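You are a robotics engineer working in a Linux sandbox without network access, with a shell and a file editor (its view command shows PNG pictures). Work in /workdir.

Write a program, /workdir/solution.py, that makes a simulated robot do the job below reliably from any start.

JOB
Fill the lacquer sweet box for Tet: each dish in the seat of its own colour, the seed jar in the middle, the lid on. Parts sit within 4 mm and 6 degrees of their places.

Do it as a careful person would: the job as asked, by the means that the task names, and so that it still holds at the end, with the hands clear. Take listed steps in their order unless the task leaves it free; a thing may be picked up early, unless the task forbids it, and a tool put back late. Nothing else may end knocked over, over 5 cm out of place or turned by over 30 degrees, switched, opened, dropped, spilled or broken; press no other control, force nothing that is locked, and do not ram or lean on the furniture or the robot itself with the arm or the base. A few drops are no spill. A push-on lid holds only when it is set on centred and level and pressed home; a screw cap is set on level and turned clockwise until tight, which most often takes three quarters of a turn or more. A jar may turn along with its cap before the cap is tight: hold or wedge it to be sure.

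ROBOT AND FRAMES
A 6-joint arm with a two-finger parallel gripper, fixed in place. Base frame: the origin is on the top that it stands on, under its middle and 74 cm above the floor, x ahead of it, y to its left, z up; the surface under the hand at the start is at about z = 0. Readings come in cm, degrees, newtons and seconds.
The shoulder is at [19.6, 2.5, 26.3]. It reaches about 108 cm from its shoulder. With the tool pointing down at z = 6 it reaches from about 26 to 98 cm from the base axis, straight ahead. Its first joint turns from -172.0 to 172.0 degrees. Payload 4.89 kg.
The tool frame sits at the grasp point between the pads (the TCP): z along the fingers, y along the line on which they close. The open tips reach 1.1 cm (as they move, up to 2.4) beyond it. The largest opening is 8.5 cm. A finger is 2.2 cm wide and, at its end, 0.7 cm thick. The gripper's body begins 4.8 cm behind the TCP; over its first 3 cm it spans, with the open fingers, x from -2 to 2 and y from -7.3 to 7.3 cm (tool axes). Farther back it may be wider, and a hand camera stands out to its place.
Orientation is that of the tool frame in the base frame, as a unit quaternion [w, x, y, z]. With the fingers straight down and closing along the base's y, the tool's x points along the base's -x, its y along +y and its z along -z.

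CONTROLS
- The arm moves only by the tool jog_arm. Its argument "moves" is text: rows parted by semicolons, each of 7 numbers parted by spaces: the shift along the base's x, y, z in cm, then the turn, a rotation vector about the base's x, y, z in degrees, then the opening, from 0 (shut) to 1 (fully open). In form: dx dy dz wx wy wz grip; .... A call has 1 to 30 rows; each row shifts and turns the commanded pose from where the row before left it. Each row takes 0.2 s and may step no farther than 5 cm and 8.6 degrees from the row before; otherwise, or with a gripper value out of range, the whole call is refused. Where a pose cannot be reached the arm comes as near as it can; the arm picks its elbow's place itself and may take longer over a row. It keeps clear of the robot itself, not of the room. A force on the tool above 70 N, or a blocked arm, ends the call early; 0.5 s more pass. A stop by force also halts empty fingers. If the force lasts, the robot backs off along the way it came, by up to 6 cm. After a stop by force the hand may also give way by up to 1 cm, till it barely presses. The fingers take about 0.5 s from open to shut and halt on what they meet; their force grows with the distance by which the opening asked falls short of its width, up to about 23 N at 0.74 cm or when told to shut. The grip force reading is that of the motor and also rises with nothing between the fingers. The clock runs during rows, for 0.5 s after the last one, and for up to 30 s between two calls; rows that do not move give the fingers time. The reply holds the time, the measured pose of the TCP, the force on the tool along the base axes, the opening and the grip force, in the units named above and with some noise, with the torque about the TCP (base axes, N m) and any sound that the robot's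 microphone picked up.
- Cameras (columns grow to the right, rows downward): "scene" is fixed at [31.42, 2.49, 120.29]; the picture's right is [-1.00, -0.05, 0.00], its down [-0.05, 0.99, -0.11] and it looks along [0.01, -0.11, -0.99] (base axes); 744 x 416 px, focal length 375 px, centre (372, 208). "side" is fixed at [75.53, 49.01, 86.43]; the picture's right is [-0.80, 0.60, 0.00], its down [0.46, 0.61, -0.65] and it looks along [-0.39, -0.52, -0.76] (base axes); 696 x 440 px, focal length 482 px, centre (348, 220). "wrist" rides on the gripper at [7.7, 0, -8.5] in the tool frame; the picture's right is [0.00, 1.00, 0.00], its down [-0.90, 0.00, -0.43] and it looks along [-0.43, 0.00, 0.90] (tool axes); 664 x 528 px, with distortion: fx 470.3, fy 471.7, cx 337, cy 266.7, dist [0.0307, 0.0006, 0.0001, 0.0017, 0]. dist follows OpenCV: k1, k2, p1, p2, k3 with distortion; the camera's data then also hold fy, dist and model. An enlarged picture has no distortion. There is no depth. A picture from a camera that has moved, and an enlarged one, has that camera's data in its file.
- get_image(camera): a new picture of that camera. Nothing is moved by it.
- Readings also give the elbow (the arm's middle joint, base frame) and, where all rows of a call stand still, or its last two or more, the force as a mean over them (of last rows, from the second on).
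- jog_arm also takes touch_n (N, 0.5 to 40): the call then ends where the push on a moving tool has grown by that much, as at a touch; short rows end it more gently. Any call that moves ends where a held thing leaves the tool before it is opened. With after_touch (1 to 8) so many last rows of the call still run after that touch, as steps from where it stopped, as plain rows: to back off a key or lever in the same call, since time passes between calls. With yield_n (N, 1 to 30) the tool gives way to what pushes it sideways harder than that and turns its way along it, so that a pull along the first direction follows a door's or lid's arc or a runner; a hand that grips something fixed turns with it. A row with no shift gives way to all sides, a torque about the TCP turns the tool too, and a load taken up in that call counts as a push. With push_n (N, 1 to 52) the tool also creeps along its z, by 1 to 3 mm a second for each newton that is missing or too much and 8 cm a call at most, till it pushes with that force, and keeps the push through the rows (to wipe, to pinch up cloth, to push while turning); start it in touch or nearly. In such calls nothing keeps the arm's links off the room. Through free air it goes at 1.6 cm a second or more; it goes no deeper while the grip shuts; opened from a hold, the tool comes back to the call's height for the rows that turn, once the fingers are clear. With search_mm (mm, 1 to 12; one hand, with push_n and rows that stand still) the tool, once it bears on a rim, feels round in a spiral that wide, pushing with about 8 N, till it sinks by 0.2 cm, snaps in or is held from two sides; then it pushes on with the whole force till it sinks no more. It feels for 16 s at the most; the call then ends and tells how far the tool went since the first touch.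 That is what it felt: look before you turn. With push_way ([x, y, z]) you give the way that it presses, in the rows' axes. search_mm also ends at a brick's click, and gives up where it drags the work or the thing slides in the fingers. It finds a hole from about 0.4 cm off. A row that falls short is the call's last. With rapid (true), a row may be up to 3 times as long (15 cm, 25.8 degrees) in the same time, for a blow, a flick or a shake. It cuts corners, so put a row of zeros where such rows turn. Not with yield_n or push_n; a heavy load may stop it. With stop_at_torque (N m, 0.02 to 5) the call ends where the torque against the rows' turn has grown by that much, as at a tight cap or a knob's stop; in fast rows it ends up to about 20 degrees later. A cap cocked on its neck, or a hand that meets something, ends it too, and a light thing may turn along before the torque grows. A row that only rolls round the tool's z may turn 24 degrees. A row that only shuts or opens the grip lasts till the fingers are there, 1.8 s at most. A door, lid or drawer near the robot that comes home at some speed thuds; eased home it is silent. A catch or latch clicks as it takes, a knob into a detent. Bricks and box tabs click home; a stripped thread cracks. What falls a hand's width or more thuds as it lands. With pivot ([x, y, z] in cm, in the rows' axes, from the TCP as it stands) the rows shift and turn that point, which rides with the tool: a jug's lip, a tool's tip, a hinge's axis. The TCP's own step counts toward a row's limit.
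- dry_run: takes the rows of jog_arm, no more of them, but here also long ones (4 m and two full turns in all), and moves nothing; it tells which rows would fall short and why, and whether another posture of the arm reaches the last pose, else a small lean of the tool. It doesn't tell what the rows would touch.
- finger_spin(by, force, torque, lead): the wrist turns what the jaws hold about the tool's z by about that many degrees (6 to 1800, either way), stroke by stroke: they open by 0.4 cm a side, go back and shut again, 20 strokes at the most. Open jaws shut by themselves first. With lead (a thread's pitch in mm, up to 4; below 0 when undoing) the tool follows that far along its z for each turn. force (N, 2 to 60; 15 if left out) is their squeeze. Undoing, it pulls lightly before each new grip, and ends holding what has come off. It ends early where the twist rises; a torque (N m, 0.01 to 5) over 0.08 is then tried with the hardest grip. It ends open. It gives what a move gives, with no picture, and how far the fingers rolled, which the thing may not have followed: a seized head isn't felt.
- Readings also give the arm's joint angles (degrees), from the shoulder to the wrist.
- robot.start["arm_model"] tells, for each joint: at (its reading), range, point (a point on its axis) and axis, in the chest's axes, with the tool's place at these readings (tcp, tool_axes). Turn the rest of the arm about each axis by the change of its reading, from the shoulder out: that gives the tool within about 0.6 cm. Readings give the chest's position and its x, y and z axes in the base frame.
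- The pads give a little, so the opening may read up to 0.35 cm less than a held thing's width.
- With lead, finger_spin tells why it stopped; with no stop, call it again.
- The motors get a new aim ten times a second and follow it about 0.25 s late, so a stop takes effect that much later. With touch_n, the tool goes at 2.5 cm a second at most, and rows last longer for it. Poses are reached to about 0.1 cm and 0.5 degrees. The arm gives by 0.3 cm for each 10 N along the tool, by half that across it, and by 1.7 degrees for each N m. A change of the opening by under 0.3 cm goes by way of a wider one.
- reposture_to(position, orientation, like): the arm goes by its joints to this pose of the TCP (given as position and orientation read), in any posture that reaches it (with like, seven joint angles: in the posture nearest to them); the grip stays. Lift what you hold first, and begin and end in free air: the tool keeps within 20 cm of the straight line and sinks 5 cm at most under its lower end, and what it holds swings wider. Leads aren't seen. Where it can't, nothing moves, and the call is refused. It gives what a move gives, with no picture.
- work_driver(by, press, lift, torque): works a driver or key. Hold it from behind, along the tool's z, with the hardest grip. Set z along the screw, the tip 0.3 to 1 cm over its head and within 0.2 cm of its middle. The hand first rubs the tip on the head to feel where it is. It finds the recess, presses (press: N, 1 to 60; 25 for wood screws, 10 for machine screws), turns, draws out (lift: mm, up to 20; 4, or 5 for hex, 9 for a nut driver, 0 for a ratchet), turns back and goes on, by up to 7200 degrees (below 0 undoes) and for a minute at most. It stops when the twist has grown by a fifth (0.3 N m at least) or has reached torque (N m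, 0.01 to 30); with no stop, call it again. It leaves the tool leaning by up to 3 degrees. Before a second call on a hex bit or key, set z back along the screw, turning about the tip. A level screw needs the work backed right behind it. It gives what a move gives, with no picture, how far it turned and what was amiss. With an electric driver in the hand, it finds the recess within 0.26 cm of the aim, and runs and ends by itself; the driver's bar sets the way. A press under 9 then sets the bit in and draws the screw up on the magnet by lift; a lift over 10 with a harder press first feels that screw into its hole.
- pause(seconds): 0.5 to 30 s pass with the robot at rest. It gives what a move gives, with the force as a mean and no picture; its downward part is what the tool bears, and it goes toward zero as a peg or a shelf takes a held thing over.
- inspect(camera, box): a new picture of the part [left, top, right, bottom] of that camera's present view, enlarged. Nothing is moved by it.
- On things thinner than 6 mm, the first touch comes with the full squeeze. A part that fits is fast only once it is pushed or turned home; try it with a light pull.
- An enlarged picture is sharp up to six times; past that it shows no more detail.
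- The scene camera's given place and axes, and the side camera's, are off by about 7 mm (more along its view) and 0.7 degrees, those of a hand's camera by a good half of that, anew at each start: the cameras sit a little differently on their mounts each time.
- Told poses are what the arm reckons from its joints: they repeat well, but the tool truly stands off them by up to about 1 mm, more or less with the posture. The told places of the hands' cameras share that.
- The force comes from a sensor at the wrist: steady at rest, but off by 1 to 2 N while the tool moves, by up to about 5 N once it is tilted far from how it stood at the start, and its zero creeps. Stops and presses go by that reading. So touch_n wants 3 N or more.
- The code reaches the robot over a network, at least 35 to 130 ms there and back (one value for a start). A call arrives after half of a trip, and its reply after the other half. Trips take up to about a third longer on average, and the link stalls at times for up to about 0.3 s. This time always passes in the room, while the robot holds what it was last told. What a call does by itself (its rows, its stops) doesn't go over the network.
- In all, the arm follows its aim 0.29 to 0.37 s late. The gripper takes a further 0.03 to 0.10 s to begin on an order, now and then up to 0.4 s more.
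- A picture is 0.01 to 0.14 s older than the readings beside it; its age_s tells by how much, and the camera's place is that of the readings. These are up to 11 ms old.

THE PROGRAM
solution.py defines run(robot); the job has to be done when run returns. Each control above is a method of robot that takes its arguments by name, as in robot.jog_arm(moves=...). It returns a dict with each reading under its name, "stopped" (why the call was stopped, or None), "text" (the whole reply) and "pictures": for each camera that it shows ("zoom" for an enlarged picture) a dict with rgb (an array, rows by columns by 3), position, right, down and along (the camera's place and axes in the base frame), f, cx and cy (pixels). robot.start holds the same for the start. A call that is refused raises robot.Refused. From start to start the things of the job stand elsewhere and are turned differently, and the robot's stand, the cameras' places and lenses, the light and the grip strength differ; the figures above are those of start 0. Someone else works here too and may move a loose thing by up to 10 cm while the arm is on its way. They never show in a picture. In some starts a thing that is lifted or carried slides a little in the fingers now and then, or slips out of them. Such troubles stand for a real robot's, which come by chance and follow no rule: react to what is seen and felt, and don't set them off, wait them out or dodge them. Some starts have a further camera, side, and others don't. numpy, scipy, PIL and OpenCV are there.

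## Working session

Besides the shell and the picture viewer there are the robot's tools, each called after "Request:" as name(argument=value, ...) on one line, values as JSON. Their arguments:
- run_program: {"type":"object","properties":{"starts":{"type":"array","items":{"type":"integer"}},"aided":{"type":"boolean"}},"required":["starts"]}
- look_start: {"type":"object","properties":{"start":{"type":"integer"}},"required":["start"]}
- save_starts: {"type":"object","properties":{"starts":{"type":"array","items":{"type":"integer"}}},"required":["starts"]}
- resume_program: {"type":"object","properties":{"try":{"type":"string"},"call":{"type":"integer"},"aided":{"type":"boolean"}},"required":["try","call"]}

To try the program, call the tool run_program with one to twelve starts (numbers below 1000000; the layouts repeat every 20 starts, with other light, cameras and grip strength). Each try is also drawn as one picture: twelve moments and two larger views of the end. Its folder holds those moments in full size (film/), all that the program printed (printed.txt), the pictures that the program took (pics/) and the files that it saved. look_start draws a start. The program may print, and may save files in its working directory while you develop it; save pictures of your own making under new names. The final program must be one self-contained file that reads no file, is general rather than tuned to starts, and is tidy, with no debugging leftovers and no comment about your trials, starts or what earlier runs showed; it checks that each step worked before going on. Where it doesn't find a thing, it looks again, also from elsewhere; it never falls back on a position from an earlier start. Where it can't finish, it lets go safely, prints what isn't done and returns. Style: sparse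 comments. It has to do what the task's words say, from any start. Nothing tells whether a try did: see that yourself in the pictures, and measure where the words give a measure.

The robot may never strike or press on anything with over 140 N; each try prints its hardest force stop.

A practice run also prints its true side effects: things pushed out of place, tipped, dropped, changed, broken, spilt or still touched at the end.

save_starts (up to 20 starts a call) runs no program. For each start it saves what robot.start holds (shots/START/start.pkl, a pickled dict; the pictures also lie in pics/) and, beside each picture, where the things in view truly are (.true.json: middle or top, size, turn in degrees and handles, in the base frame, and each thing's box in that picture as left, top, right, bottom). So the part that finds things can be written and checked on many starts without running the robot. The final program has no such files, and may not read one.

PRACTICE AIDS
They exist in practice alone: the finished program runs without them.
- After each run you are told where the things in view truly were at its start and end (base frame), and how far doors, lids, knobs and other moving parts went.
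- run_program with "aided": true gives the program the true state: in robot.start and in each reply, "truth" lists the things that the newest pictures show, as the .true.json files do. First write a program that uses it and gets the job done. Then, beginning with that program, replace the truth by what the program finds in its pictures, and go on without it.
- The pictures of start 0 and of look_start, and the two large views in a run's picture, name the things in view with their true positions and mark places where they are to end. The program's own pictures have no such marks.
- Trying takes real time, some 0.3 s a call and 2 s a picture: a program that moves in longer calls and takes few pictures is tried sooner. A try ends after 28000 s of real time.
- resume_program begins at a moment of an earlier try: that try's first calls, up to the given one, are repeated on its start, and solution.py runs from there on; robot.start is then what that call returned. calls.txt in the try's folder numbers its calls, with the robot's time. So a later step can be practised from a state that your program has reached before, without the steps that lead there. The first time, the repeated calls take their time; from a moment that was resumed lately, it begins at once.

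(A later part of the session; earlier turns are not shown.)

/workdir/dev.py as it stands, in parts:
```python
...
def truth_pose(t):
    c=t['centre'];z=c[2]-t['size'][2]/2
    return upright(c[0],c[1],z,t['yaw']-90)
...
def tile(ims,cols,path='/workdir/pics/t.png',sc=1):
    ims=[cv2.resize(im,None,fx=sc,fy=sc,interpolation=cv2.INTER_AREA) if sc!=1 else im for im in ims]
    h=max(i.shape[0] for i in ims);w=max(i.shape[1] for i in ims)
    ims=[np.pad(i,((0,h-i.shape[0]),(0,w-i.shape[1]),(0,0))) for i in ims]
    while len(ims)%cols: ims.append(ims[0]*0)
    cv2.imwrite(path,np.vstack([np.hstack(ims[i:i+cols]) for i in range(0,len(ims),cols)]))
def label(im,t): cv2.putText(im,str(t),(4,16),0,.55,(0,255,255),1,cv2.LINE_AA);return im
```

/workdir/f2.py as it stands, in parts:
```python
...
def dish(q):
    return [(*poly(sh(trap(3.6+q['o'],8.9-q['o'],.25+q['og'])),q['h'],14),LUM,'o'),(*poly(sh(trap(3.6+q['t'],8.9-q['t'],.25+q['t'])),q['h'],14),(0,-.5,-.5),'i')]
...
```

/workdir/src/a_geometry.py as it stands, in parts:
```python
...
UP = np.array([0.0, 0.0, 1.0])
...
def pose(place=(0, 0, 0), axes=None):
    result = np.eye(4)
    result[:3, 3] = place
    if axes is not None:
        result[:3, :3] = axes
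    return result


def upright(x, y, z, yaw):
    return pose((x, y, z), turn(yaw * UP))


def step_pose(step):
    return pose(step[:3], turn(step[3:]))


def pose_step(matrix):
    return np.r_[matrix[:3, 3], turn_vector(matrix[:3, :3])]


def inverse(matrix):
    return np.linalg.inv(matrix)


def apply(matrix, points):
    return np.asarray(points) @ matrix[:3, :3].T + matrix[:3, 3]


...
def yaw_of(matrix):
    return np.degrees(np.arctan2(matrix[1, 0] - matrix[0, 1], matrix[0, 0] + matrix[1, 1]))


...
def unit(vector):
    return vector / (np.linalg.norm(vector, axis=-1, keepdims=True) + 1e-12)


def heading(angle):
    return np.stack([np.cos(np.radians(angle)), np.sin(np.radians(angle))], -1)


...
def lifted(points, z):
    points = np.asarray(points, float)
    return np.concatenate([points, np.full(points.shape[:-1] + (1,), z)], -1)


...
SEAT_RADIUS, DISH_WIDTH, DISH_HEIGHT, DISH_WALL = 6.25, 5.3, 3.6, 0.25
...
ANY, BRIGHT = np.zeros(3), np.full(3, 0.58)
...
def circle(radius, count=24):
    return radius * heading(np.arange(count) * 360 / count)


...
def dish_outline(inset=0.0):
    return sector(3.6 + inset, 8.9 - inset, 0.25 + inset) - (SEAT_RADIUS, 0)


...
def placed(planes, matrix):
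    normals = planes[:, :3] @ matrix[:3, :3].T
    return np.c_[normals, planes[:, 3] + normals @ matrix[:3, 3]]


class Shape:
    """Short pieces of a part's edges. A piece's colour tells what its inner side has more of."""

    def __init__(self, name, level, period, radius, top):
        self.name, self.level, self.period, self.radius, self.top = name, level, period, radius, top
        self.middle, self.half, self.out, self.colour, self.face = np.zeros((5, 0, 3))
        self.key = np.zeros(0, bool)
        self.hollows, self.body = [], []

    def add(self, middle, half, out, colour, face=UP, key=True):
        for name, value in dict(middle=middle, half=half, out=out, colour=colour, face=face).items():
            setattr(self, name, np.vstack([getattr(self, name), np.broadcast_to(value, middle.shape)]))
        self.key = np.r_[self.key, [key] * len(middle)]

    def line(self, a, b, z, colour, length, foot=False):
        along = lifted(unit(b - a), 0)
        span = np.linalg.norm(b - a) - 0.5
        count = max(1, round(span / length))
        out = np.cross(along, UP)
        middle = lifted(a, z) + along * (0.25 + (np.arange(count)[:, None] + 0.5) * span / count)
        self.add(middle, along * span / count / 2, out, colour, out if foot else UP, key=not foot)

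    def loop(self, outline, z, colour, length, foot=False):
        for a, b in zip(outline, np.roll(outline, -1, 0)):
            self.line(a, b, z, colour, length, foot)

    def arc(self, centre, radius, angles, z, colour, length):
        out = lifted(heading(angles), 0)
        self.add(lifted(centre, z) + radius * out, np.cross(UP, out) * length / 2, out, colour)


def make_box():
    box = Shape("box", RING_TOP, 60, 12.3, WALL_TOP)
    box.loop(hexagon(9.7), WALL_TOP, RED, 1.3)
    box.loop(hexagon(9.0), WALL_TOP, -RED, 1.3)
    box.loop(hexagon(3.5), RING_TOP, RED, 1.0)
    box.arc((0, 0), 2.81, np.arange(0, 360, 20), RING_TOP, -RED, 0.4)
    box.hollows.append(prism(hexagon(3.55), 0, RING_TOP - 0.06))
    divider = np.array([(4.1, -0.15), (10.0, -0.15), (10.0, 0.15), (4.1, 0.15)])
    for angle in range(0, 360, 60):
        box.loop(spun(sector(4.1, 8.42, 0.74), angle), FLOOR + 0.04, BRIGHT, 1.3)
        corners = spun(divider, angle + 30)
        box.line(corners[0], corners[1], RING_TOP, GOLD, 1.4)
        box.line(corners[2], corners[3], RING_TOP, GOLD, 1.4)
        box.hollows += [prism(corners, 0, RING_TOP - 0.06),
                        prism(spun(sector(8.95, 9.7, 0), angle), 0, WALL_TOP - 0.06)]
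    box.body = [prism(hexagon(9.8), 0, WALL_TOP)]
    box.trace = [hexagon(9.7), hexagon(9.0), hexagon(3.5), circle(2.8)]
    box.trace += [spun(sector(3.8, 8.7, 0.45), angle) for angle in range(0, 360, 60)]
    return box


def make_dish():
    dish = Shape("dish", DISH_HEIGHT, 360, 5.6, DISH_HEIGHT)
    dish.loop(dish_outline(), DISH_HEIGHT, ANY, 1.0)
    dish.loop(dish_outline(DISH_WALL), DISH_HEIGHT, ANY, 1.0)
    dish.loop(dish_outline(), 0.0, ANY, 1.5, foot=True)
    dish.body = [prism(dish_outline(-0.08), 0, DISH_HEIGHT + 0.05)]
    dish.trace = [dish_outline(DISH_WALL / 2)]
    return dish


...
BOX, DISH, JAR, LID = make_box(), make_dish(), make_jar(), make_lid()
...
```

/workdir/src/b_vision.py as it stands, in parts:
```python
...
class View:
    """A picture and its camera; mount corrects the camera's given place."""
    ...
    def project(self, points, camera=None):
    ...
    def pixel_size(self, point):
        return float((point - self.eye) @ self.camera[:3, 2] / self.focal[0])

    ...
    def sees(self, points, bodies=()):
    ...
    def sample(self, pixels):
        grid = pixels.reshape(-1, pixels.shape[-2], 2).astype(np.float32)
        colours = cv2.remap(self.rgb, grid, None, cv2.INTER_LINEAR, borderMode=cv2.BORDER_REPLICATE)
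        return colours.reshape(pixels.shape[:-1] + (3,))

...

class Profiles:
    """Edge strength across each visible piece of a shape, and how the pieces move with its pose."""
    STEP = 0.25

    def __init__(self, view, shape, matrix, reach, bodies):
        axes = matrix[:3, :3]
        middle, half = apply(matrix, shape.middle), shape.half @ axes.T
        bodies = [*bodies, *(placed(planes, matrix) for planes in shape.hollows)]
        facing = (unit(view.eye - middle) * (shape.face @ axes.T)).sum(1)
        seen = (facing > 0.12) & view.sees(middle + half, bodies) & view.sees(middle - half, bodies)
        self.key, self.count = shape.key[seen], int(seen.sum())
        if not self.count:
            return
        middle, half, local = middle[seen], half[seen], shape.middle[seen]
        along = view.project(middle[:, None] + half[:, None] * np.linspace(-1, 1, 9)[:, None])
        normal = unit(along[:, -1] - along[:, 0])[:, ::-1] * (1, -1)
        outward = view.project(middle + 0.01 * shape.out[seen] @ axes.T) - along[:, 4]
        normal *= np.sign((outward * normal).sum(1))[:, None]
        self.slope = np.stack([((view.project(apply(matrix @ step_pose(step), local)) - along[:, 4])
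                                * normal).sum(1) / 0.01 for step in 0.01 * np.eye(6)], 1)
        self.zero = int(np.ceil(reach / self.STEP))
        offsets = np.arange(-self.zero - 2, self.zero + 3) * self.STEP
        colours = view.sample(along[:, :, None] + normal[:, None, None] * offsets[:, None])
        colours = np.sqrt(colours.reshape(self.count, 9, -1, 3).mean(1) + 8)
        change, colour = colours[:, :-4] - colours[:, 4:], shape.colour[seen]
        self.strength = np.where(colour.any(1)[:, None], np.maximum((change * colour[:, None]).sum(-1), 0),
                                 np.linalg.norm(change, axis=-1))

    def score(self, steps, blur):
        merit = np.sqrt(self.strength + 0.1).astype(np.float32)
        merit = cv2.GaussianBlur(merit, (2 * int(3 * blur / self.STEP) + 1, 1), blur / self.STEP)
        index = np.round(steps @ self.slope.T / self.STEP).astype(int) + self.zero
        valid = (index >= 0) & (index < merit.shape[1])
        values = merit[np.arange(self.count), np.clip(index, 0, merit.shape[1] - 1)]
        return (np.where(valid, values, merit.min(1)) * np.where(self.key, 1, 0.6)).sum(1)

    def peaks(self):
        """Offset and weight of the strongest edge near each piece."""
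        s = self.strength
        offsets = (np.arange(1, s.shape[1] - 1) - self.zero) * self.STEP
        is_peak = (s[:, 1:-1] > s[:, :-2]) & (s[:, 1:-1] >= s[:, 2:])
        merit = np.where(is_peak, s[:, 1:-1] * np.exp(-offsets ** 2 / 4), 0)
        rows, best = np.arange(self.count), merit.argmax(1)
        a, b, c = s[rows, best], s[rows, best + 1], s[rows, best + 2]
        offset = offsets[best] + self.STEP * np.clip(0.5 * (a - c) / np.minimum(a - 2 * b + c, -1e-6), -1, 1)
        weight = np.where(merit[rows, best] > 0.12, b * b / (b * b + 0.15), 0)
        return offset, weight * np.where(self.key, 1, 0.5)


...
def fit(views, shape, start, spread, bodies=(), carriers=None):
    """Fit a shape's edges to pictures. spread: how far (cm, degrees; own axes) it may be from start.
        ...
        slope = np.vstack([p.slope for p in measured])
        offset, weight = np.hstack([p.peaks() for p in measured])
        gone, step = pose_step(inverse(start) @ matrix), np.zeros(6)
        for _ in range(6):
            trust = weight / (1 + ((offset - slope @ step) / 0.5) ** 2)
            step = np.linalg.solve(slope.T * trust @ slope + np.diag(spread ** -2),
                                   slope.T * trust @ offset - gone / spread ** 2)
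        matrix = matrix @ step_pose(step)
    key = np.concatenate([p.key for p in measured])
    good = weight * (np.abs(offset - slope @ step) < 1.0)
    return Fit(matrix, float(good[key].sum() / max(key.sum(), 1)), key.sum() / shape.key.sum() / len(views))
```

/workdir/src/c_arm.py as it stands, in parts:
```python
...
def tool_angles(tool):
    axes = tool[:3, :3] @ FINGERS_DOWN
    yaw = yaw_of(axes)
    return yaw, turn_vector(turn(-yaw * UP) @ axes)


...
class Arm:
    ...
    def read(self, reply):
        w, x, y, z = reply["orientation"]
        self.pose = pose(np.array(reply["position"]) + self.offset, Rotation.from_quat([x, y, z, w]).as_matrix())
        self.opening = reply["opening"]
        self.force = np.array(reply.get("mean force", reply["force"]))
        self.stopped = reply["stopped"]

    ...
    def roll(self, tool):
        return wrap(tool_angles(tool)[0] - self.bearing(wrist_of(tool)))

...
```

View /workdir/pics/t.png

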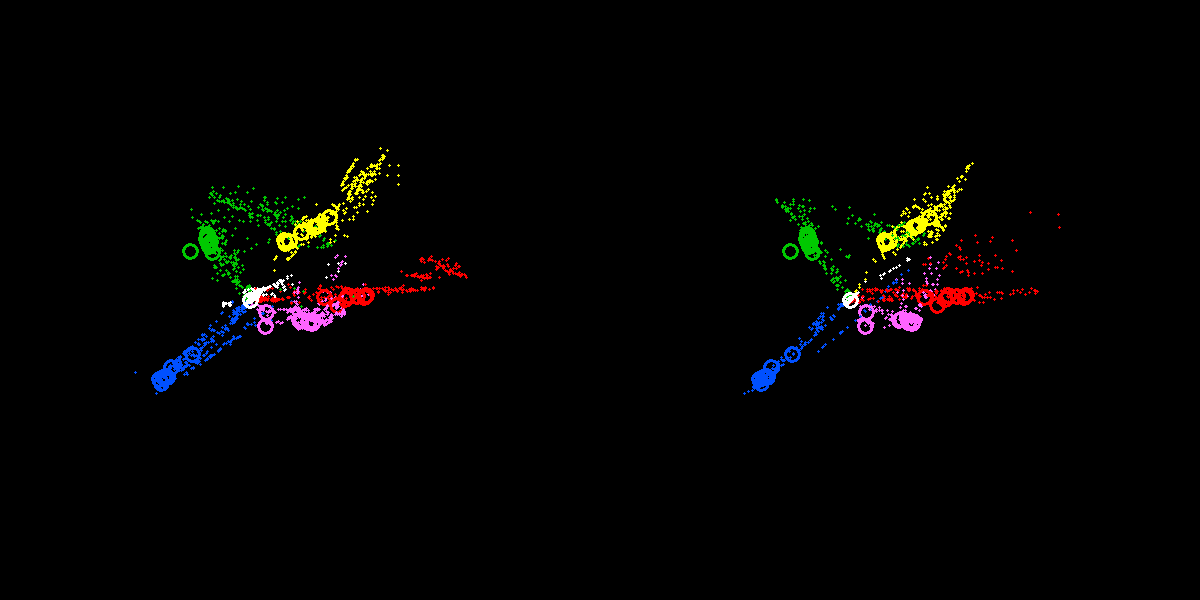

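```bash
cd /workdir && cat > t4.py <<'EOF'
from dev import *
rows=pickle.load(open('/workdir/pics/col.pkl','rb'))
COLOURS = dict(red=(150, 30, 27), yellow=(200, 160, 25), green=(38, 105, 42), blue=(38, 66, 150), pink=(200, 92, 130), white=(220, 220, 220))
def chroma(rgb):
    return rgb / (np.sum(rgb, -1, keepdims=True) + 3) - 1 / 3
def likeness(samples):
    shades = chroma(np.array(list(COLOURS.values())))[:, None] * np.linspace(0.3, 1.1, 12)[:, None]
    gap = np.linalg.norm(chroma(samples)[:, None, None] - shades, axis=-1).min(-1)
    votes = np.exp(-(gap - gap.min(1, keepdims=True)) / 0.015)
    votes *= np.exp(-(gap/.07)**2)
    votes=votes.sum(0); votes[5]*=.4
    return votes/votes.sum()
for s,k,i,c,seats,sup in rows:
    l=likeness(c)
    if l[i]<.85: print(s,k,list(COLOURS)[i],l,len(c),'%.2f'%sup)
for s,k,i,c,seats,sup in rows:
    if i==3 and k=='gaze':
        L=np.array([likeness(x[None]) for x in seats]);print(s,np.diag(L),L.argmax(1))
EOF
python3 t4.py; cat > t5.py <<'EOF'
from dev import *
import collections
R=collections.defaultdict(list)
for s in (1,5,7,9,14,15,17,24):
    o=pickle.load(open(f'pics/d{s}.pkl','rb'))
    corr=o['box']@inverse(upright(*o['tb'][:3,3],yaw_of(o['box'])))
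    for ob in o['obs']:
        if ob['kind'] in('gaze','near') and 'dish' in ob['name']:
            tt=ob['truth'][ob['name']]
            if tt['tilt']>0: continue
            v=View(ob['pic'],o['mount'],ob['opening']);t=corr@truth_pose(tt)
            f=fit([v],DISH,t@step_pose(np.random.randn(6)*[.15,.15,.15,2,2,2]),(.3,.3,.4,5,5,3))
            e=pose_step(inverse(t)@f.pose)
            lean=tool_angles(v.hand)[1][1]
            # error in the hand's horizontal axes
            h=upright(*t[:3,3],tool_angles(v.hand)[0]+180); eh=pose_step(inverse(h)@f.pose@inverse(t)@h)
            R[ob['kind']+('L' if ob['kind']=='near' and lean>10 else '')].append(np.r_[eh,f.support])
for k,r in R.items():
    r=np.array(r);print(k,len(r),'\n mean',r.mean(0),'\n std ',r.std(0),'\n max ',np.abs(r).max(0),r[:,6].min())
EOF
python3 t5.py
```

```text
1 gaze blue [0.   0.   0.   0.68 0.01 0.31] 126 0.70
1 gaze red [0.17 0.02 0.   0.   0.38 0.42] 126 0.68
1 near red [0.34 0.11 0.   0.   0.39 0.16] 98 0.71
1 gaze white [0.   0.05 0.02 0.   0.21 0.71] 126 0.68
1 gaze green [0.   0.66 0.34 0.   0.   0.  ] 174 0.74
1 near green [0.   0.33 0.67 0.   0.   0.  ] 98 0.70
1 gaze pink [0.42 0.   0.   0.   0.58 0.  ] 126 0.89
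5 near blue [0.   0.   0.   0.79 0.01 0.2 ] 111 0.88
5 gaze red [0.57 0.   0.   0.   0.22 0.21] 98 0.84
5 near red [0.53 0.06 0.   0.   0.28 0.13] 98 0.75
5 gaze white [0.14 0.04 0.01 0.   0.09 0.71] 126 0.67
5 near white [0.   0.55 0.   0.   0.03 0.41] 98 0.93
5 gaze green [0.   0.39 0.61 0.   0.   0.  ] 126 0.74
5 near green [0.   0.42 0.58 0.   0.   0.  ] 98 0.83
5 gaze pink [0.4  0.02 0.   0.   0.57 0.01] 174 0.88
5 near pink [0.39 0.03 0.   0.   0.56 0.02] 98 0.77
7 gaze blue [0.   0.   0.   0.61 0.02 0.38] 126 0.96
7 gaze red [0.76 0.01 0.   0.   0.16 0.07] 126 0.90
7 near red [0.55 0.06 0.   0.   0.15 0.23] 98 0.87
7 gaze white [0.01 0.48 0.   0.   0.18 0.33] 126 0.97
7 gaze green [0.   0.35 0.65 0.   0.   0.  ] 126 0.71
7 near green [0.  0.4 0.6 0.  0.  0. ] 98 0.83
7 gaze pink [0.57 0.   0.   0.   0.43 0.  ] 98 0.92
9 gaze blue [0.   0.   0.   0.74 0.08 0.18] 98 0.97
9 gaze red [0.46 0.08 0.   0.   0.29 0.17] 126 0.95
9 near red [0.59 0.07 0.   0.   0.29 0.06] 98 0.71
9 gaze green [0.   0.08 0.78 0.   0.01 0.12] 98 0.80
9 near green [0.   0.   0.68 0.   0.01 0.31] 98 0.72
9 gaze pink [0.44 0.   0.   0.   0.56 0.  ] 126 0.95
9 near pink [0.15 0.   0.   0.   0.85 0.  ] 50 0.73
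14 gaze white [0.   0.03 0.04 0.22 0.1  0.6 ] 174 0.80
14 near pink [0.27 0.05 0.   0.   0.64 0.04] 98 0.79
15 near blue [0.03 0.1  0.   0.62 0.2  0.06] 98 0.76
15 gaze white [0.   0.3  0.01 0.   0.23 0.47] 98 0.98
15 gaze pink [0.45 0.   0.   0.   0.55 0.  ] 126 0.94
15 near pink [0.2  0.   0.   0.   0.79 0.  ] 50 0.69
17 near blue [0.01 0.07 0.   0.72 0.17 0.03] 98 0.87
17 near red [0.51 0.09 0.   0.   0.4  0.  ] 98 0.73
17 gaze white [0.   0.06 0.01 0.   0.19 0.74] 98 0.98
17 near green [0.   0.54 0.46 0.   0.   0.  ] 98 0.85
17 gaze pink [0.11 0.   0.   0.   0.77 0.13] 126 0.98
24 gaze blue [0.   0.   0.   0.85 0.01 0.14] 126 0.98
24 gaze red [0.52 0.   0.   0.   0.33 0.14] 98 0.95
24 near red [0.61 0.07 0.   0.   0.25 0.07] 98 0.74
24 gaze white [0.03 0.18 0.02 0.   0.11 0.67] 126 0.86
24 gaze green [0.   0.45 0.55 0.   0.   0.  ] 174 0.82
24 near green [0.   0.43 0.54 0.   0.   0.03] 98 0.64
24 gaze pink [0.44 0.   0.   0.   0.56 0.  ] 126 0.96
24 near pink [0.41 0.01 0.   0.   0.58 0.  ] 98 0.90
1 [1.   1.   1.   1.   0.99 0.96] [0 1 2 3 4 5]
5 [0.98 1.   1.   1.   0.93 0.96] [0 1 2 3 4 5]
7 [1.   1.   1.   1.   0.92 0.88] [0 1 2 3 4 5]
9 [1.   1.   1.   1.   0.98 0.96] [0 1 2 3 4 5]
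14 [0.95 1.   1.   1.   0.94 0.96] [0 1 2 3 4 5]
15 [1.   1.   1.   1.   0.84 0.87] [0 1 2 3 4 5]
17 [1.   1.   1.   1.   0.93 0.93] [0 1 2 3 4 5]
24 [1.   1.   1.   1.   0.98 0.96] [0 1 2 3 4 5]
gaze 44 
 mean [-0.05 -0.   -0.19  0.55 -0.89  0.19  0.85] 
 std  [0.12 0.14 0.18 1.32 1.8  0.92 0.1 ] 
 max  [0.27 0.52 0.93 4.78 6.81 3.12 0.98] 0.6552207357513403
nearL 13 
 mean [ 0.   -0.01 -0.1   0.39 -0.3   0.36  0.78] 
 std  [0.08 0.08 0.06 0.9  1.14 0.53 0.09] 
 max  [0.18 0.17 0.23 2.25 2.3  1.18 0.94] 0.5943164201439229
near 30 
 mean [-0.07 -0.06 -0.21  0.31  0.46  0.56  0.83] 
 std  [0.12 0.08 0.14 1.1  1.11 0.54 0.09] 
 max  [0.29 0.31 0.56 4.19 3.91 1.89 0.97] 0.6685144446251923
```

```bash
cd /workdir && cat > t6.py <<'EOF'
from dev import *
# rectified strips across each side of the dish in near views: rim profiles
ims=[]
for s in (1,7,9,15):
    o=pickle.load(open(f'pics/d{s}.pkl','rb'))
    corr=o['box']@inverse(upright(*o['tb'][:3,3],yaw_of(o['box'])))
    for ob in o['obs']:
        if ob['kind']=='near':
            tt=ob['truth'][ob['name']]
            if tt['tilt']>0: continue
            v=View(ob['pic'],o['mount'],ob['opening']);t=corr@truth_pose(tt)
            f=fit([v],DISH,t,(.3,.3,.001,.001,.001,3))
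            oo=dish_outline();strips=[]
            for a,b in zip(oo,np.roll(oo,-1,0)):
                out=np.cross(lifted(unit(b-a),0),UP)
                g=lifted(a+(b-a)*np.linspace(.15,.85,40)[:,None],3.6)[:,None]+out*np.linspace(-.55,.3,85)[:,None]
                im=np.ascontiguousarray(v.sample(v.project(apply(f.pose,g)))[...,::-1].astype(np.uint8))
                im[:8,55]=(0,255,0);im[:8,30]=(0,255,0);im[-1]=0;im[:,-2:]=0
                cv2.putText(im,'%.1f'%(unit(v.eye-apply(f.pose,lifted((a+b)/2,3.6)))@f.pose[:3,:3]@out),(58,36),0,.3,(255,255,0),1)
                strips.append(im)
            ims.append(np.vstack(strips))
tile(ims[:22],11,sc=1.7)
EOF
python3 t6.py
```

```text
(no output)
```

View /workdir/pics/t.png

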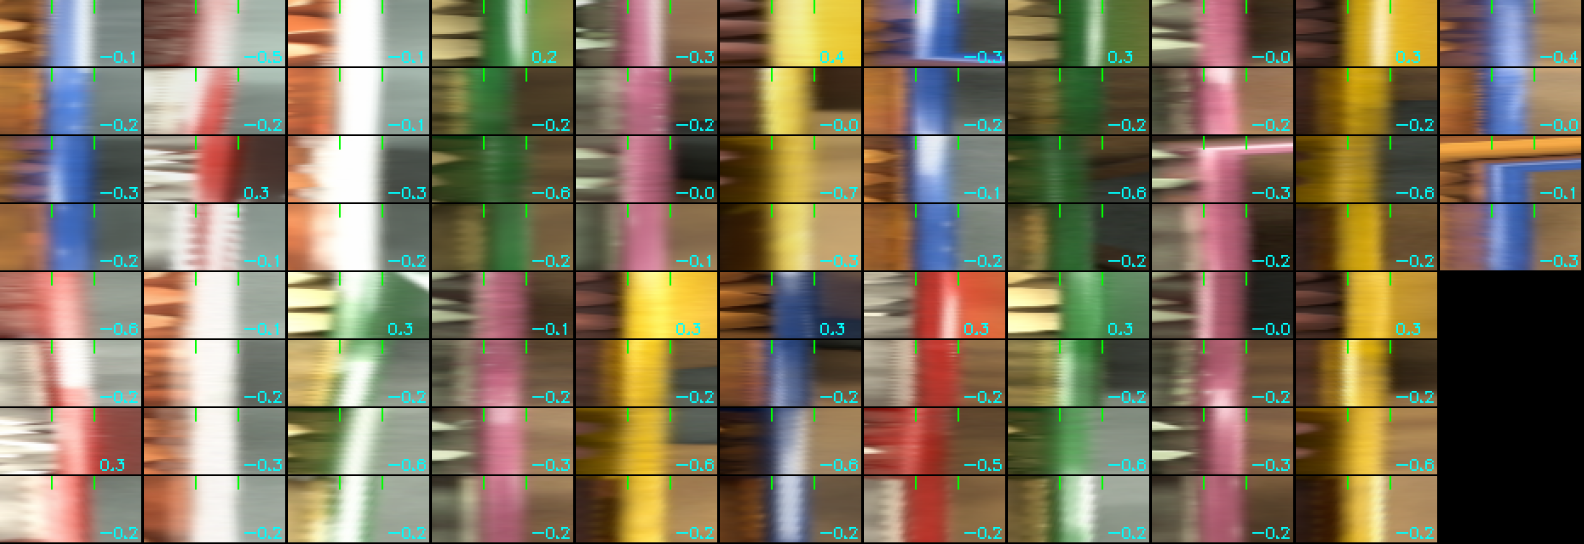

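```bash
cd /workdir && python3 - <<'EOF'
s=open('src/a_geometry.py').read()
old=s[s.index('class Shape:'):s.index('def make_box():')]
new='''class Shape:
    """Short pieces of a part's edges. A piece's colour tells what its inner side has more of.

    A piece counts when seen from the side of its face; a rounded one is the axis of a rounded rim."""

    def __init__(self, name, level, period, radius, top):
        self.name, self.level, self.period, self.radius, self.top = name, level, period, radius, top
        self.middle, self.half, self.out, self.colour, self.face = np.zeros((5, 0, 3))
        self.rounding = np.zeros(0)
        self.hollows, self.body = [], []

    def add(self, middle, half, out, colour, face=UP, rounding=0.0):
        for name, value in dict(middle=middle, half=half, out=out, colour=colour, face=face).items():
            setattr(self, name, np.vstack([getattr(self, name), np.broadcast_to(value, middle.shape)]))
        self.rounding = np.r_[self.rounding, [rounding] * len(middle)]

    def line(self, a, b, z, colour, length, face=(0, 1), rounding=0.0):
        along = lifted(unit(b - a), 0)
        span = np.linalg.norm(b - a) - 0.5
        count = max(1, round(span / length))
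        out = np.cross(along, UP)
        middle = lifted(a, z) + along * (0.25 + (np.arange(count)[:, None] + 0.5) * span / count)
        self.add(middle, along * span / count / 2, out, colour, face[0] * out + face[1] * UP, rounding)

    def loop(self, outline, *how):
        for a, b in zip(outline, np.roll(outline, -1, 0)):
            self.line(a, b, *how)

    def arc(self, centre, radius, angles, z, colour, length):
        out = lifted(heading(angles), 0)
        self.add(lifted(centre, z) + radius * out, np.cross(UP, out) * length / 2, out, colour)


'''
s=s.replace(old,new)
old=s[s.index('    dish.loop(dish_outline(), DISH_HEIGHT'):s.index('    dish.body =')]
new='''    rim = DISH_WALL / 2
    for outline in (dish_outline(rim), dish_outline(rim)[::-1]):
        dish.loop(outline, DISH_HEIGHT - rim, ANY, 0.7, (-1, 0.17), rim)
    dish.loop(dish_outline(), 0.03, ANY, 0.7, (1, -0.03))
'''
s=s.replace(old,new)
open('src/a_geometry.py','w').write(s)
s=open('src/b_vision.py').read()
s=s.replace('''        facing = (unit(view.eye - middle) * (shape.face @ axes.T)).sum(1)
''','''        sight, out = unit(view.eye - middle), shape.out @ axes.T
        across = unit(np.cross(half, sight))
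        middle = middle + across * (np.sign((across * out).sum(1)) * shape.rounding)[:, None]
        facing = (sight * (shape.face @ axes.T)).sum(1)
''')
s=s.replace("self.key, self.count = shape.key[seen], int(seen.sum())","self.count, self.facing = int(seen.sum()), int((facing > 0.12).sum())")
s=s.replace("middle, half, local = middle[seen], half[seen], shape.middle[seen]","middle, half, local = middle[seen], half[seen], apply(inverse(matrix), middle[seen])")
s=s.replace("0.01 * shape.out[seen] @ axes.T","0.01 * out[seen]")
s=s.replace("(np.where(valid, values, merit.min(1)) * np.where(self.key, 1, 0.6)).sum(1)","np.where(valid, values, merit.min(1)).sum(1)")
s=s.replace("return offset, weight * np.where(self.key, 1, 0.5)","return offset, weight")
s=s.replace('''    key = np.concatenate([p.key for p in measured])
''','')
s=s.replace("float(good[key].sum() / max(key.sum(), 1)), key.sum() / shape.key.sum() / len(views))","float(good.mean()), len(good) / sum(p.facing for p in measured))")
s=s.replace('''                                 np.linalg.norm(change, axis=-1))
''','''                                 np.linalg.norm(change, axis=-1))
        if K[0]:
            # a highlight on a rounded rim has the true contour just outside it
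            far = int(K[1] / view.pixel_size(middle[0]) / self.STEP)
            near = int(K[2] / self.STEP)
            if far > near:
                padded = np.pad(self.strength, ((0, 0), (0, far)))
                beyond = np.max([padded[:, k:k + self.strength.shape[1]] for k in range(near, far + 1)], 0)
                rounded = shape.rounding[seen][:, None] > 0
                if K[3]: rounded = rounded & ((shape.out[seen] * shape.middle[seen]).sum(1) > 0)[:, None]
                self.strength = self.strength / (1 + rounded * (beyond / K[0]) ** 2)
''')
s=s.replace("class Profiles:","K = [0, .2, 2, 0]\nclass Profiles:")
open('src/b_vision.py','w').write(s)
EOF
cat > t5.py <<'EOF'
from dev import *
import collections
D=[]
for s in (1,5,7,9,14,15,17,24):
    o=pickle.load(open(f'pics/d{s}.pkl','rb'))
    corr=o['box']@inverse(upright(*o['tb'][:3,3],yaw_of(o['box'])))
    for ob in o['obs']:
        if ob['kind'] in('gaze','near') and 'dish' in ob['name']:
            tt=ob['truth'][ob['name']]
            if tt['tilt']>0: continue
            v=View(ob['pic'],o['mount'],ob['opening']);t=corr@truth_pose(tt)
            oth=[placed(b,corr@truth_pose(x)) for n,x in ob['truth'].items() if 'dish' in n and n!=ob['name'] for b in DISH.body]
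            D.append((s,ob['kind'],ob['name'],v,t,oth))
def ev(verbose=False):
  R=collections.defaultdict(list);np.random.seed(0)
  for s,kind,name,v,t,oth in D:
            f=fit([v],DISH,t@step_pose(np.random.randn(6)*[.15,.15,.15,2,2,2]),(.3,.3,.4,5,5,3),oth)
            lean=tool_angles(v.hand)[1][1]
            h=upright(*t[:3,3],tool_angles(v.hand)[0]+180); eh=pose_step(inverse(h)@f.pose@inverse(t)@h)
            R[kind+('L' if kind=='near' and lean>10 else '')].append(np.r_[eh,f.support])
            if verbose and np.abs(eh[3:]).max()>2: print(s,kind,name,eh,f.support)
  for k,r in R.items():
    r=np.array(r);print('  ',k,len(r),'mean',r.mean(0),'std',r.std(0),'max',np.abs(r[:,:6]).max(0),'%.2f'%r[:,6].min())
if __name__=='__main__':
  for k in ([0,.2,2,0],[1,.2,2,0],[1,.2,2,1],[.5,.2,2.5,1],[.5,.15,3,0]):
    K[:]=k;print(k);ev()
EOF
python3 t5.py
```

```text
[0, 0.2, 2, 0]
   gaze 44 mean [-0.19  0.08 -0.33  0.64 -0.22  0.09  0.79] std [0.25 0.16 0.22 1.86 2.02 1.05 0.11] max [0.75 0.47 0.95 5.39 4.16 2.96] 0.51
   nearL 13 mean [ 0.   -0.03 -0.44  0.05 -1.57  0.36  0.81] std [0.11 0.1  0.35 1.7  1.77 0.48 0.08] max [0.27 0.19 1.12 3.84 5.55 1.07] 0.68
   near 30 mean [-0.25 -0.06 -0.63  0.13  0.91  0.62  0.84] std [0.14 0.09 0.18 1.56 1.68 0.65 0.06] max [0.48 0.29 0.94 3.41 5.9  2.59] 0.64
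[1, 0.2, 2, 0]
   gaze 44 mean [-0.26  0.01 -0.2   0.3   0.54  0.2   0.78] std [0.24 0.15 0.2  1.84 1.81 1.   0.1 ] max [0.84 0.42 0.85 4.92 3.97 2.64] 0.53
   nearL 13 mean [ 0.01 -0.05  0.05 -0.28 -0.49  0.42  0.81] std [0.1  0.08 0.15 1.17 1.15 0.44 0.08] max [0.28 0.23 0.47 3.29 3.28 1.13] 0.71
   near 30 mean [-0.14 -0.06 -0.15  0.21  0.69  0.57  0.8 ] std [0.18 0.09 0.13 0.86 1.17 0.49 0.07] max [0.97 0.25 0.5  2.54 4.85 1.72] 0.61
[1, 0.2, 2, 1]
   gaze 44 mean [-0.2   0.03 -0.14  0.57  1.42  0.14  0.79] std [0.22 0.15 0.2  1.79 1.82 0.91 0.08] max [0.62 0.41 0.67 4.81 4.69 3.11] 0.60
   nearL 13 mean [-0.   -0.04  0.05 -0.12 -0.17  0.39  0.82] std [0.1  0.06 0.15 0.75 0.68 0.51 0.08] max [0.28 0.13 0.46 1.57 1.27 1.25] 0.74
   near 30 mean [-0.1  -0.05 -0.12  0.3   1.73  0.53  0.8 ] std [0.12 0.1  0.15 1.24 1.73 0.5  0.08] max [0.39 0.32 0.53 3.13 5.68 1.38] 0.58
[0.5, 0.2, 2.5, 1]
   gaze 44 mean [-0.19  0.01 -0.07  0.36  1.86  0.24  0.8 ] std [0.23 0.13 0.17 1.51 1.57 0.71 0.07] max [0.61 0.38 0.34 4.03 4.84 2.02] 0.61
   nearL 13 mean [ 0.02 -0.04  0.1  -0.04 -0.14  0.39  0.83] std [0.06 0.05 0.02 0.49 0.45 0.51 0.08] max [0.17 0.1  0.14 0.94 0.88 1.13] 0.74
   near 30 mean [-0.07 -0.04 -0.04  0.13  1.76  0.64  0.79] std [0.1  0.08 0.09 1.02 1.41 0.44 0.07] max [0.28 0.22 0.24 2.87 5.24 1.28] 0.66
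[0.5, 0.15, 3, 0]
   gaze 44 mean [-0.19  0.08 -0.33  0.64 -0.22  0.09  0.79] std [0.25 0.16 0.22 1.86 2.02 1.05 0.11] max [0.75 0.47 0.95 5.39 4.16 2.96] 0.51
   nearL 13 mean [-0.   -0.04 -0.   -0.1  -0.45  0.4   0.85] std [0.1  0.06 0.15 0.93 0.79 0.51 0.08] max [0.29 0.17 0.5  2.24 1.79 1.23] 0.75
   near 30 mean [-0.13 -0.05 -0.07  0.47 -0.22  0.57  0.8 ] std [0.24 0.11 0.21 1.5  1.73 0.58 0.09] max [0.97 0.25 0.84 3.6  4.69 1.7 ] 0.53
```

```bash
cd /workdir && cat > t7.py <<'EOF'
from t5 import *
K[:]=[.5,.2,2.5,1]
ims=[]
for s,kind,name,v,t,oth in D:
    if kind!='near' or tool_angles(v.hand)[1][1]>10: continue
    f=fit([v],DISH,t,(.3,.3,.03,.001,.001,3),oth)
    oo=dish_outline();strips=[]
    for a,b in zip(oo,np.roll(oo,-1,0)):
        out=np.cross(lifted(unit(b-a),0),UP)
        fc=unit(v.eye-apply(f.pose,lifted((a+b)/2,3.6)))@f.pose[:3,:3]@out
        if fc<.15: continue
        for z,c in ((3.6,-.25),(0,0)):
            g=lifted(a+(b-a)*np.linspace(.15,.85,40)[:,None],z)[:,None]+out*np.linspace(c-.4,c+.4,81)[:,None]
            im=np.ascontiguousarray(v.sample(v.project(apply(f.pose,g)))[...,::-1].astype(np.uint8))
            im[:8,40]=(0,255,0);im[-1]=0;im[:,-2:]=0
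            strips.append(im)
        break
    if strips: ims.append(np.vstack(strips))
tile(ims[:30],10,sc=2)
EOF
python3 t7.py
```

```text
(no output)
```

View /workdir/pics/t.png

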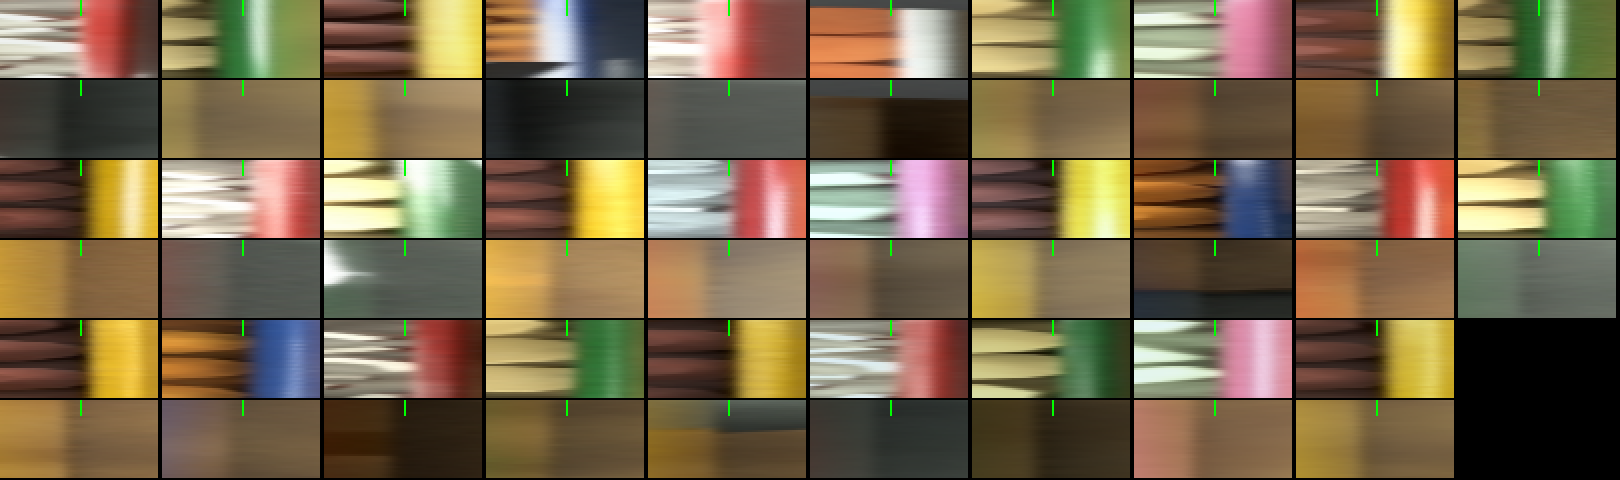

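```bash
cd /workdir && python3 - <<'EOF'
s=open('src/a_geometry.py').read()
s=s.replace("dish.loop(dish_outline(), 0.03, ANY, 0.7, (1, -0.03))","dish.loop(dish_outline(0.25), 0.25, ANY, 0.7, (1, -0.03), 0.25)")
open('src/a_geometry.py','w').write(s)
s=open('src/b_vision.py').read()
s=s.replace("merit = np.sqrt(self.strength + 0.1).astype(np.float32)","merit = (np.sqrt(self.strength + 0.1) if not K[4] else 2 * self.strength / (self.strength + K[4])).astype(np.float32)")
s=s.replace("K = [0, .2, 2, 0]","K = [.5, .2, 2.5, 1, 0]")
open('src/b_vision.py','w').write(s)
EOF
python3 - <<'EOF'
from t5 import *
for k in ([.5,.2,2.5,1,0],[.5,.2,2.5,1,.6],[.5,.2,2.5,1,1.5],[.3,.25,2.5,1,.6],[.8,.25,2.,1,.6]):
    K[:]=k;print(k);ev()
EOF
```

```text
[0.5, 0.2, 2.5, 1, 0]
   gaze 44 mean [ 0.08 -0.01  0.08  0.1   0.81  0.38  0.83] std [0.24 0.11 0.2  1.01 1.29 0.72 0.07] max [0.52 0.28 0.5  2.46 3.48 2.43] 0.68
   nearL 13 mean [ 0.02 -0.04  0.1  -0.04 -0.14  0.39  0.83] std [0.06 0.05 0.02 0.49 0.45 0.51 0.08] max [0.17 0.1  0.14 0.94 0.88 1.13] 0.74
   near 30 mean [ 0.   -0.04  0.02  0.14  1.08  0.64  0.83] std [0.1  0.09 0.09 0.92 1.58 0.48 0.08] max [0.37 0.26 0.4  2.23 4.84 1.46] 0.63
[0.5, 0.2, 2.5, 1, 0.6]
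   gaze 44 mean [ 0.07 -0.01  0.08  0.17  0.9   0.31  0.83] std [0.25 0.1  0.22 1.07 1.22 0.78 0.07] max [0.52 0.28 0.65 2.88 3.5  2.41] 0.65
   nearL 13 mean [ 0.02 -0.04  0.1  -0.06 -0.13  0.39  0.83] std [0.06 0.05 0.02 0.57 0.45 0.51 0.08] max [0.17 0.13 0.14 1.43 0.82 1.13] 0.74
   near 30 mean [ 0.   -0.04  0.02  0.18  1.02  0.61  0.83] std [0.1  0.09 0.09 0.93 1.56 0.48 0.08] max [0.37 0.27 0.41 2.03 4.74 1.48] 0.62
[0.5, 0.2, 2.5, 1, 1.5]
   gaze 44 mean [ 0.08 -0.01  0.09  0.14  0.81  0.28  0.82] std [0.25 0.11 0.2  1.05 1.31 0.89 0.07] max [0.51 0.27 0.49 2.48 3.5  2.4 ] 0.67
   nearL 13 mean [ 0.02 -0.05  0.1  -0.08 -0.12  0.4   0.83] std [0.06 0.05 0.02 0.52 0.47 0.52 0.08] max [0.17 0.12 0.14 1.19 1.04 1.21] 0.74
   near 30 mean [ 0.   -0.04  0.02  0.16  1.12  0.63  0.82] std [0.1  0.09 0.09 0.93 1.57 0.48 0.08] max [0.37 0.26 0.4  2.09 4.78 1.46] 0.63
[0.3, 0.25, 2.5, 1, 0.6]
   gaze 44 mean [ 0.16 -0.02  0.17  0.12  0.79  0.34  0.82] std [0.25 0.09 0.2  1.05 1.2  0.87 0.07] max [0.59 0.25 0.55 2.82 3.61 2.44] 0.67
   nearL 13 mean [ 0.02 -0.03  0.17 -0.05  0.05  0.38  0.81] std [0.07 0.06 0.11 0.55 0.41 0.5  0.08] max [0.18 0.14 0.55 1.68 0.83 1.08] 0.71
   near 30 mean [ 0.03 -0.04  0.05  0.17  0.9   0.62  0.81] std [0.1  0.09 0.09 0.92 1.58 0.5  0.09] max [0.39 0.3  0.44 1.91 4.71 1.47] 0.65
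[0.8, 0.25, 2.0, 1, 0.6]
   gaze 44 mean [-0.07  0.   -0.05  0.35  1.05  0.2   0.84] std [0.25 0.12 0.23 1.2  1.43 0.8  0.07] max [0.55 0.33 0.91 3.17 3.68 2.66] 0.67
   nearL 13 mean [ 0.02 -0.05  0.11 -0.11 -0.09  0.39  0.82] std [0.06 0.05 0.03 0.55 0.56 0.52 0.08] max [0.17 0.13 0.16 1.56 1.3  1.24] 0.74
   near 30 mean [-0.01 -0.04 -0.01  0.21  1.08  0.61  0.83] std [0.1  0.09 0.11 1.01 1.5  0.5  0.08] max [0.36 0.25 0.39 2.18 4.72 1.48] 0.62
```

```bash
cd /workdir && python3 - <<'EOF'
from t5 import *
K[:]=[.5,.2,2.5,1,0];np.random.seed(0);ims=[]
for s,kind,name,v,t,oth in D:
    if kind!='near': continue
    f=fit([v],DISH,t@step_pose(np.random.randn(6)*[.15,.15,.15,2,2,2]),(.3,.3,.4,5,5,3),oth)
    e=pose_step(inverse(t)@f.pose)
    if np.abs(e[3:5]).max()>2.2:
        print(s,name,e,f.support)
        im=cv2.resize(bgr(v),None,fx=2,fy=2,interpolation=cv2.INTER_CUBIC)
        m=f.pose;mid=apply(m,DISH.middle);sight=unit(v.eye-mid);ac=unit(np.cross(DISH.half@m[:3,:3].T,sight));mid=mid+ac*(np.sign((ac*(DISH.out@m[:3,:3].T)).sum(1))*DISH.rounding)[:,None]
        ok=((sight*(DISH.face@m[:3,:3].T)).sum(1)>.12)&v.sees(mid,oth)
        for q in v.project(mid[ok]): cv2.circle(im,tuple(((q+.5)*2-.5).round().astype(int).tolist()),1,(255,255,0),-1)
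        c=v.project(apply(m,(1,0,3)))*2
        ims.append(label(cv2.getRectSubPix(im,(520,700),tuple(c.tolist())),s))
tile(ims[:6],3)
EOF
```

```text
1 green sweet dish [-0.15 -0.07  0.07  2.51  1.23  0.73] 0.6212640223373934
5 red sweet dish [-0.03  0.09  0.07 -2.44  1.21  1.07] 0.7628222619207847
5 green sweet dish [ 0.01  0.02 -0.02  3.12 -0.58  1.03] 0.7377463187662723
5 pink sweet dish [ 0.02 -0.08  0.06 -5.61  1.2  -0.33] 0.7384050067942975
7 green sweet dish [-0.02  0.1   0.04  3.41  0.06  0.27] 0.7289836491376563
9 red sweet dish [-0.12  0.15  0.14 -2.83  3.03  0.46] 0.7157591691359002
14 red sweet dish [-0.01  0.14 -0.08  3.67  0.25  1.02] 0.7773854253812402
15 red sweet dish [ 0.02  0.01  0.01  3.25 -0.7   0.53] 0.7953325882132576
17 red sweet dish [-0.04 -0.08 -0.07 -4.97  2.17 -0.27] 0.8046603376715797
24 red sweet dish [ 0.08 -0.08 -0.06 -4.29  1.17 -0.21] 0.7892775107356607
```

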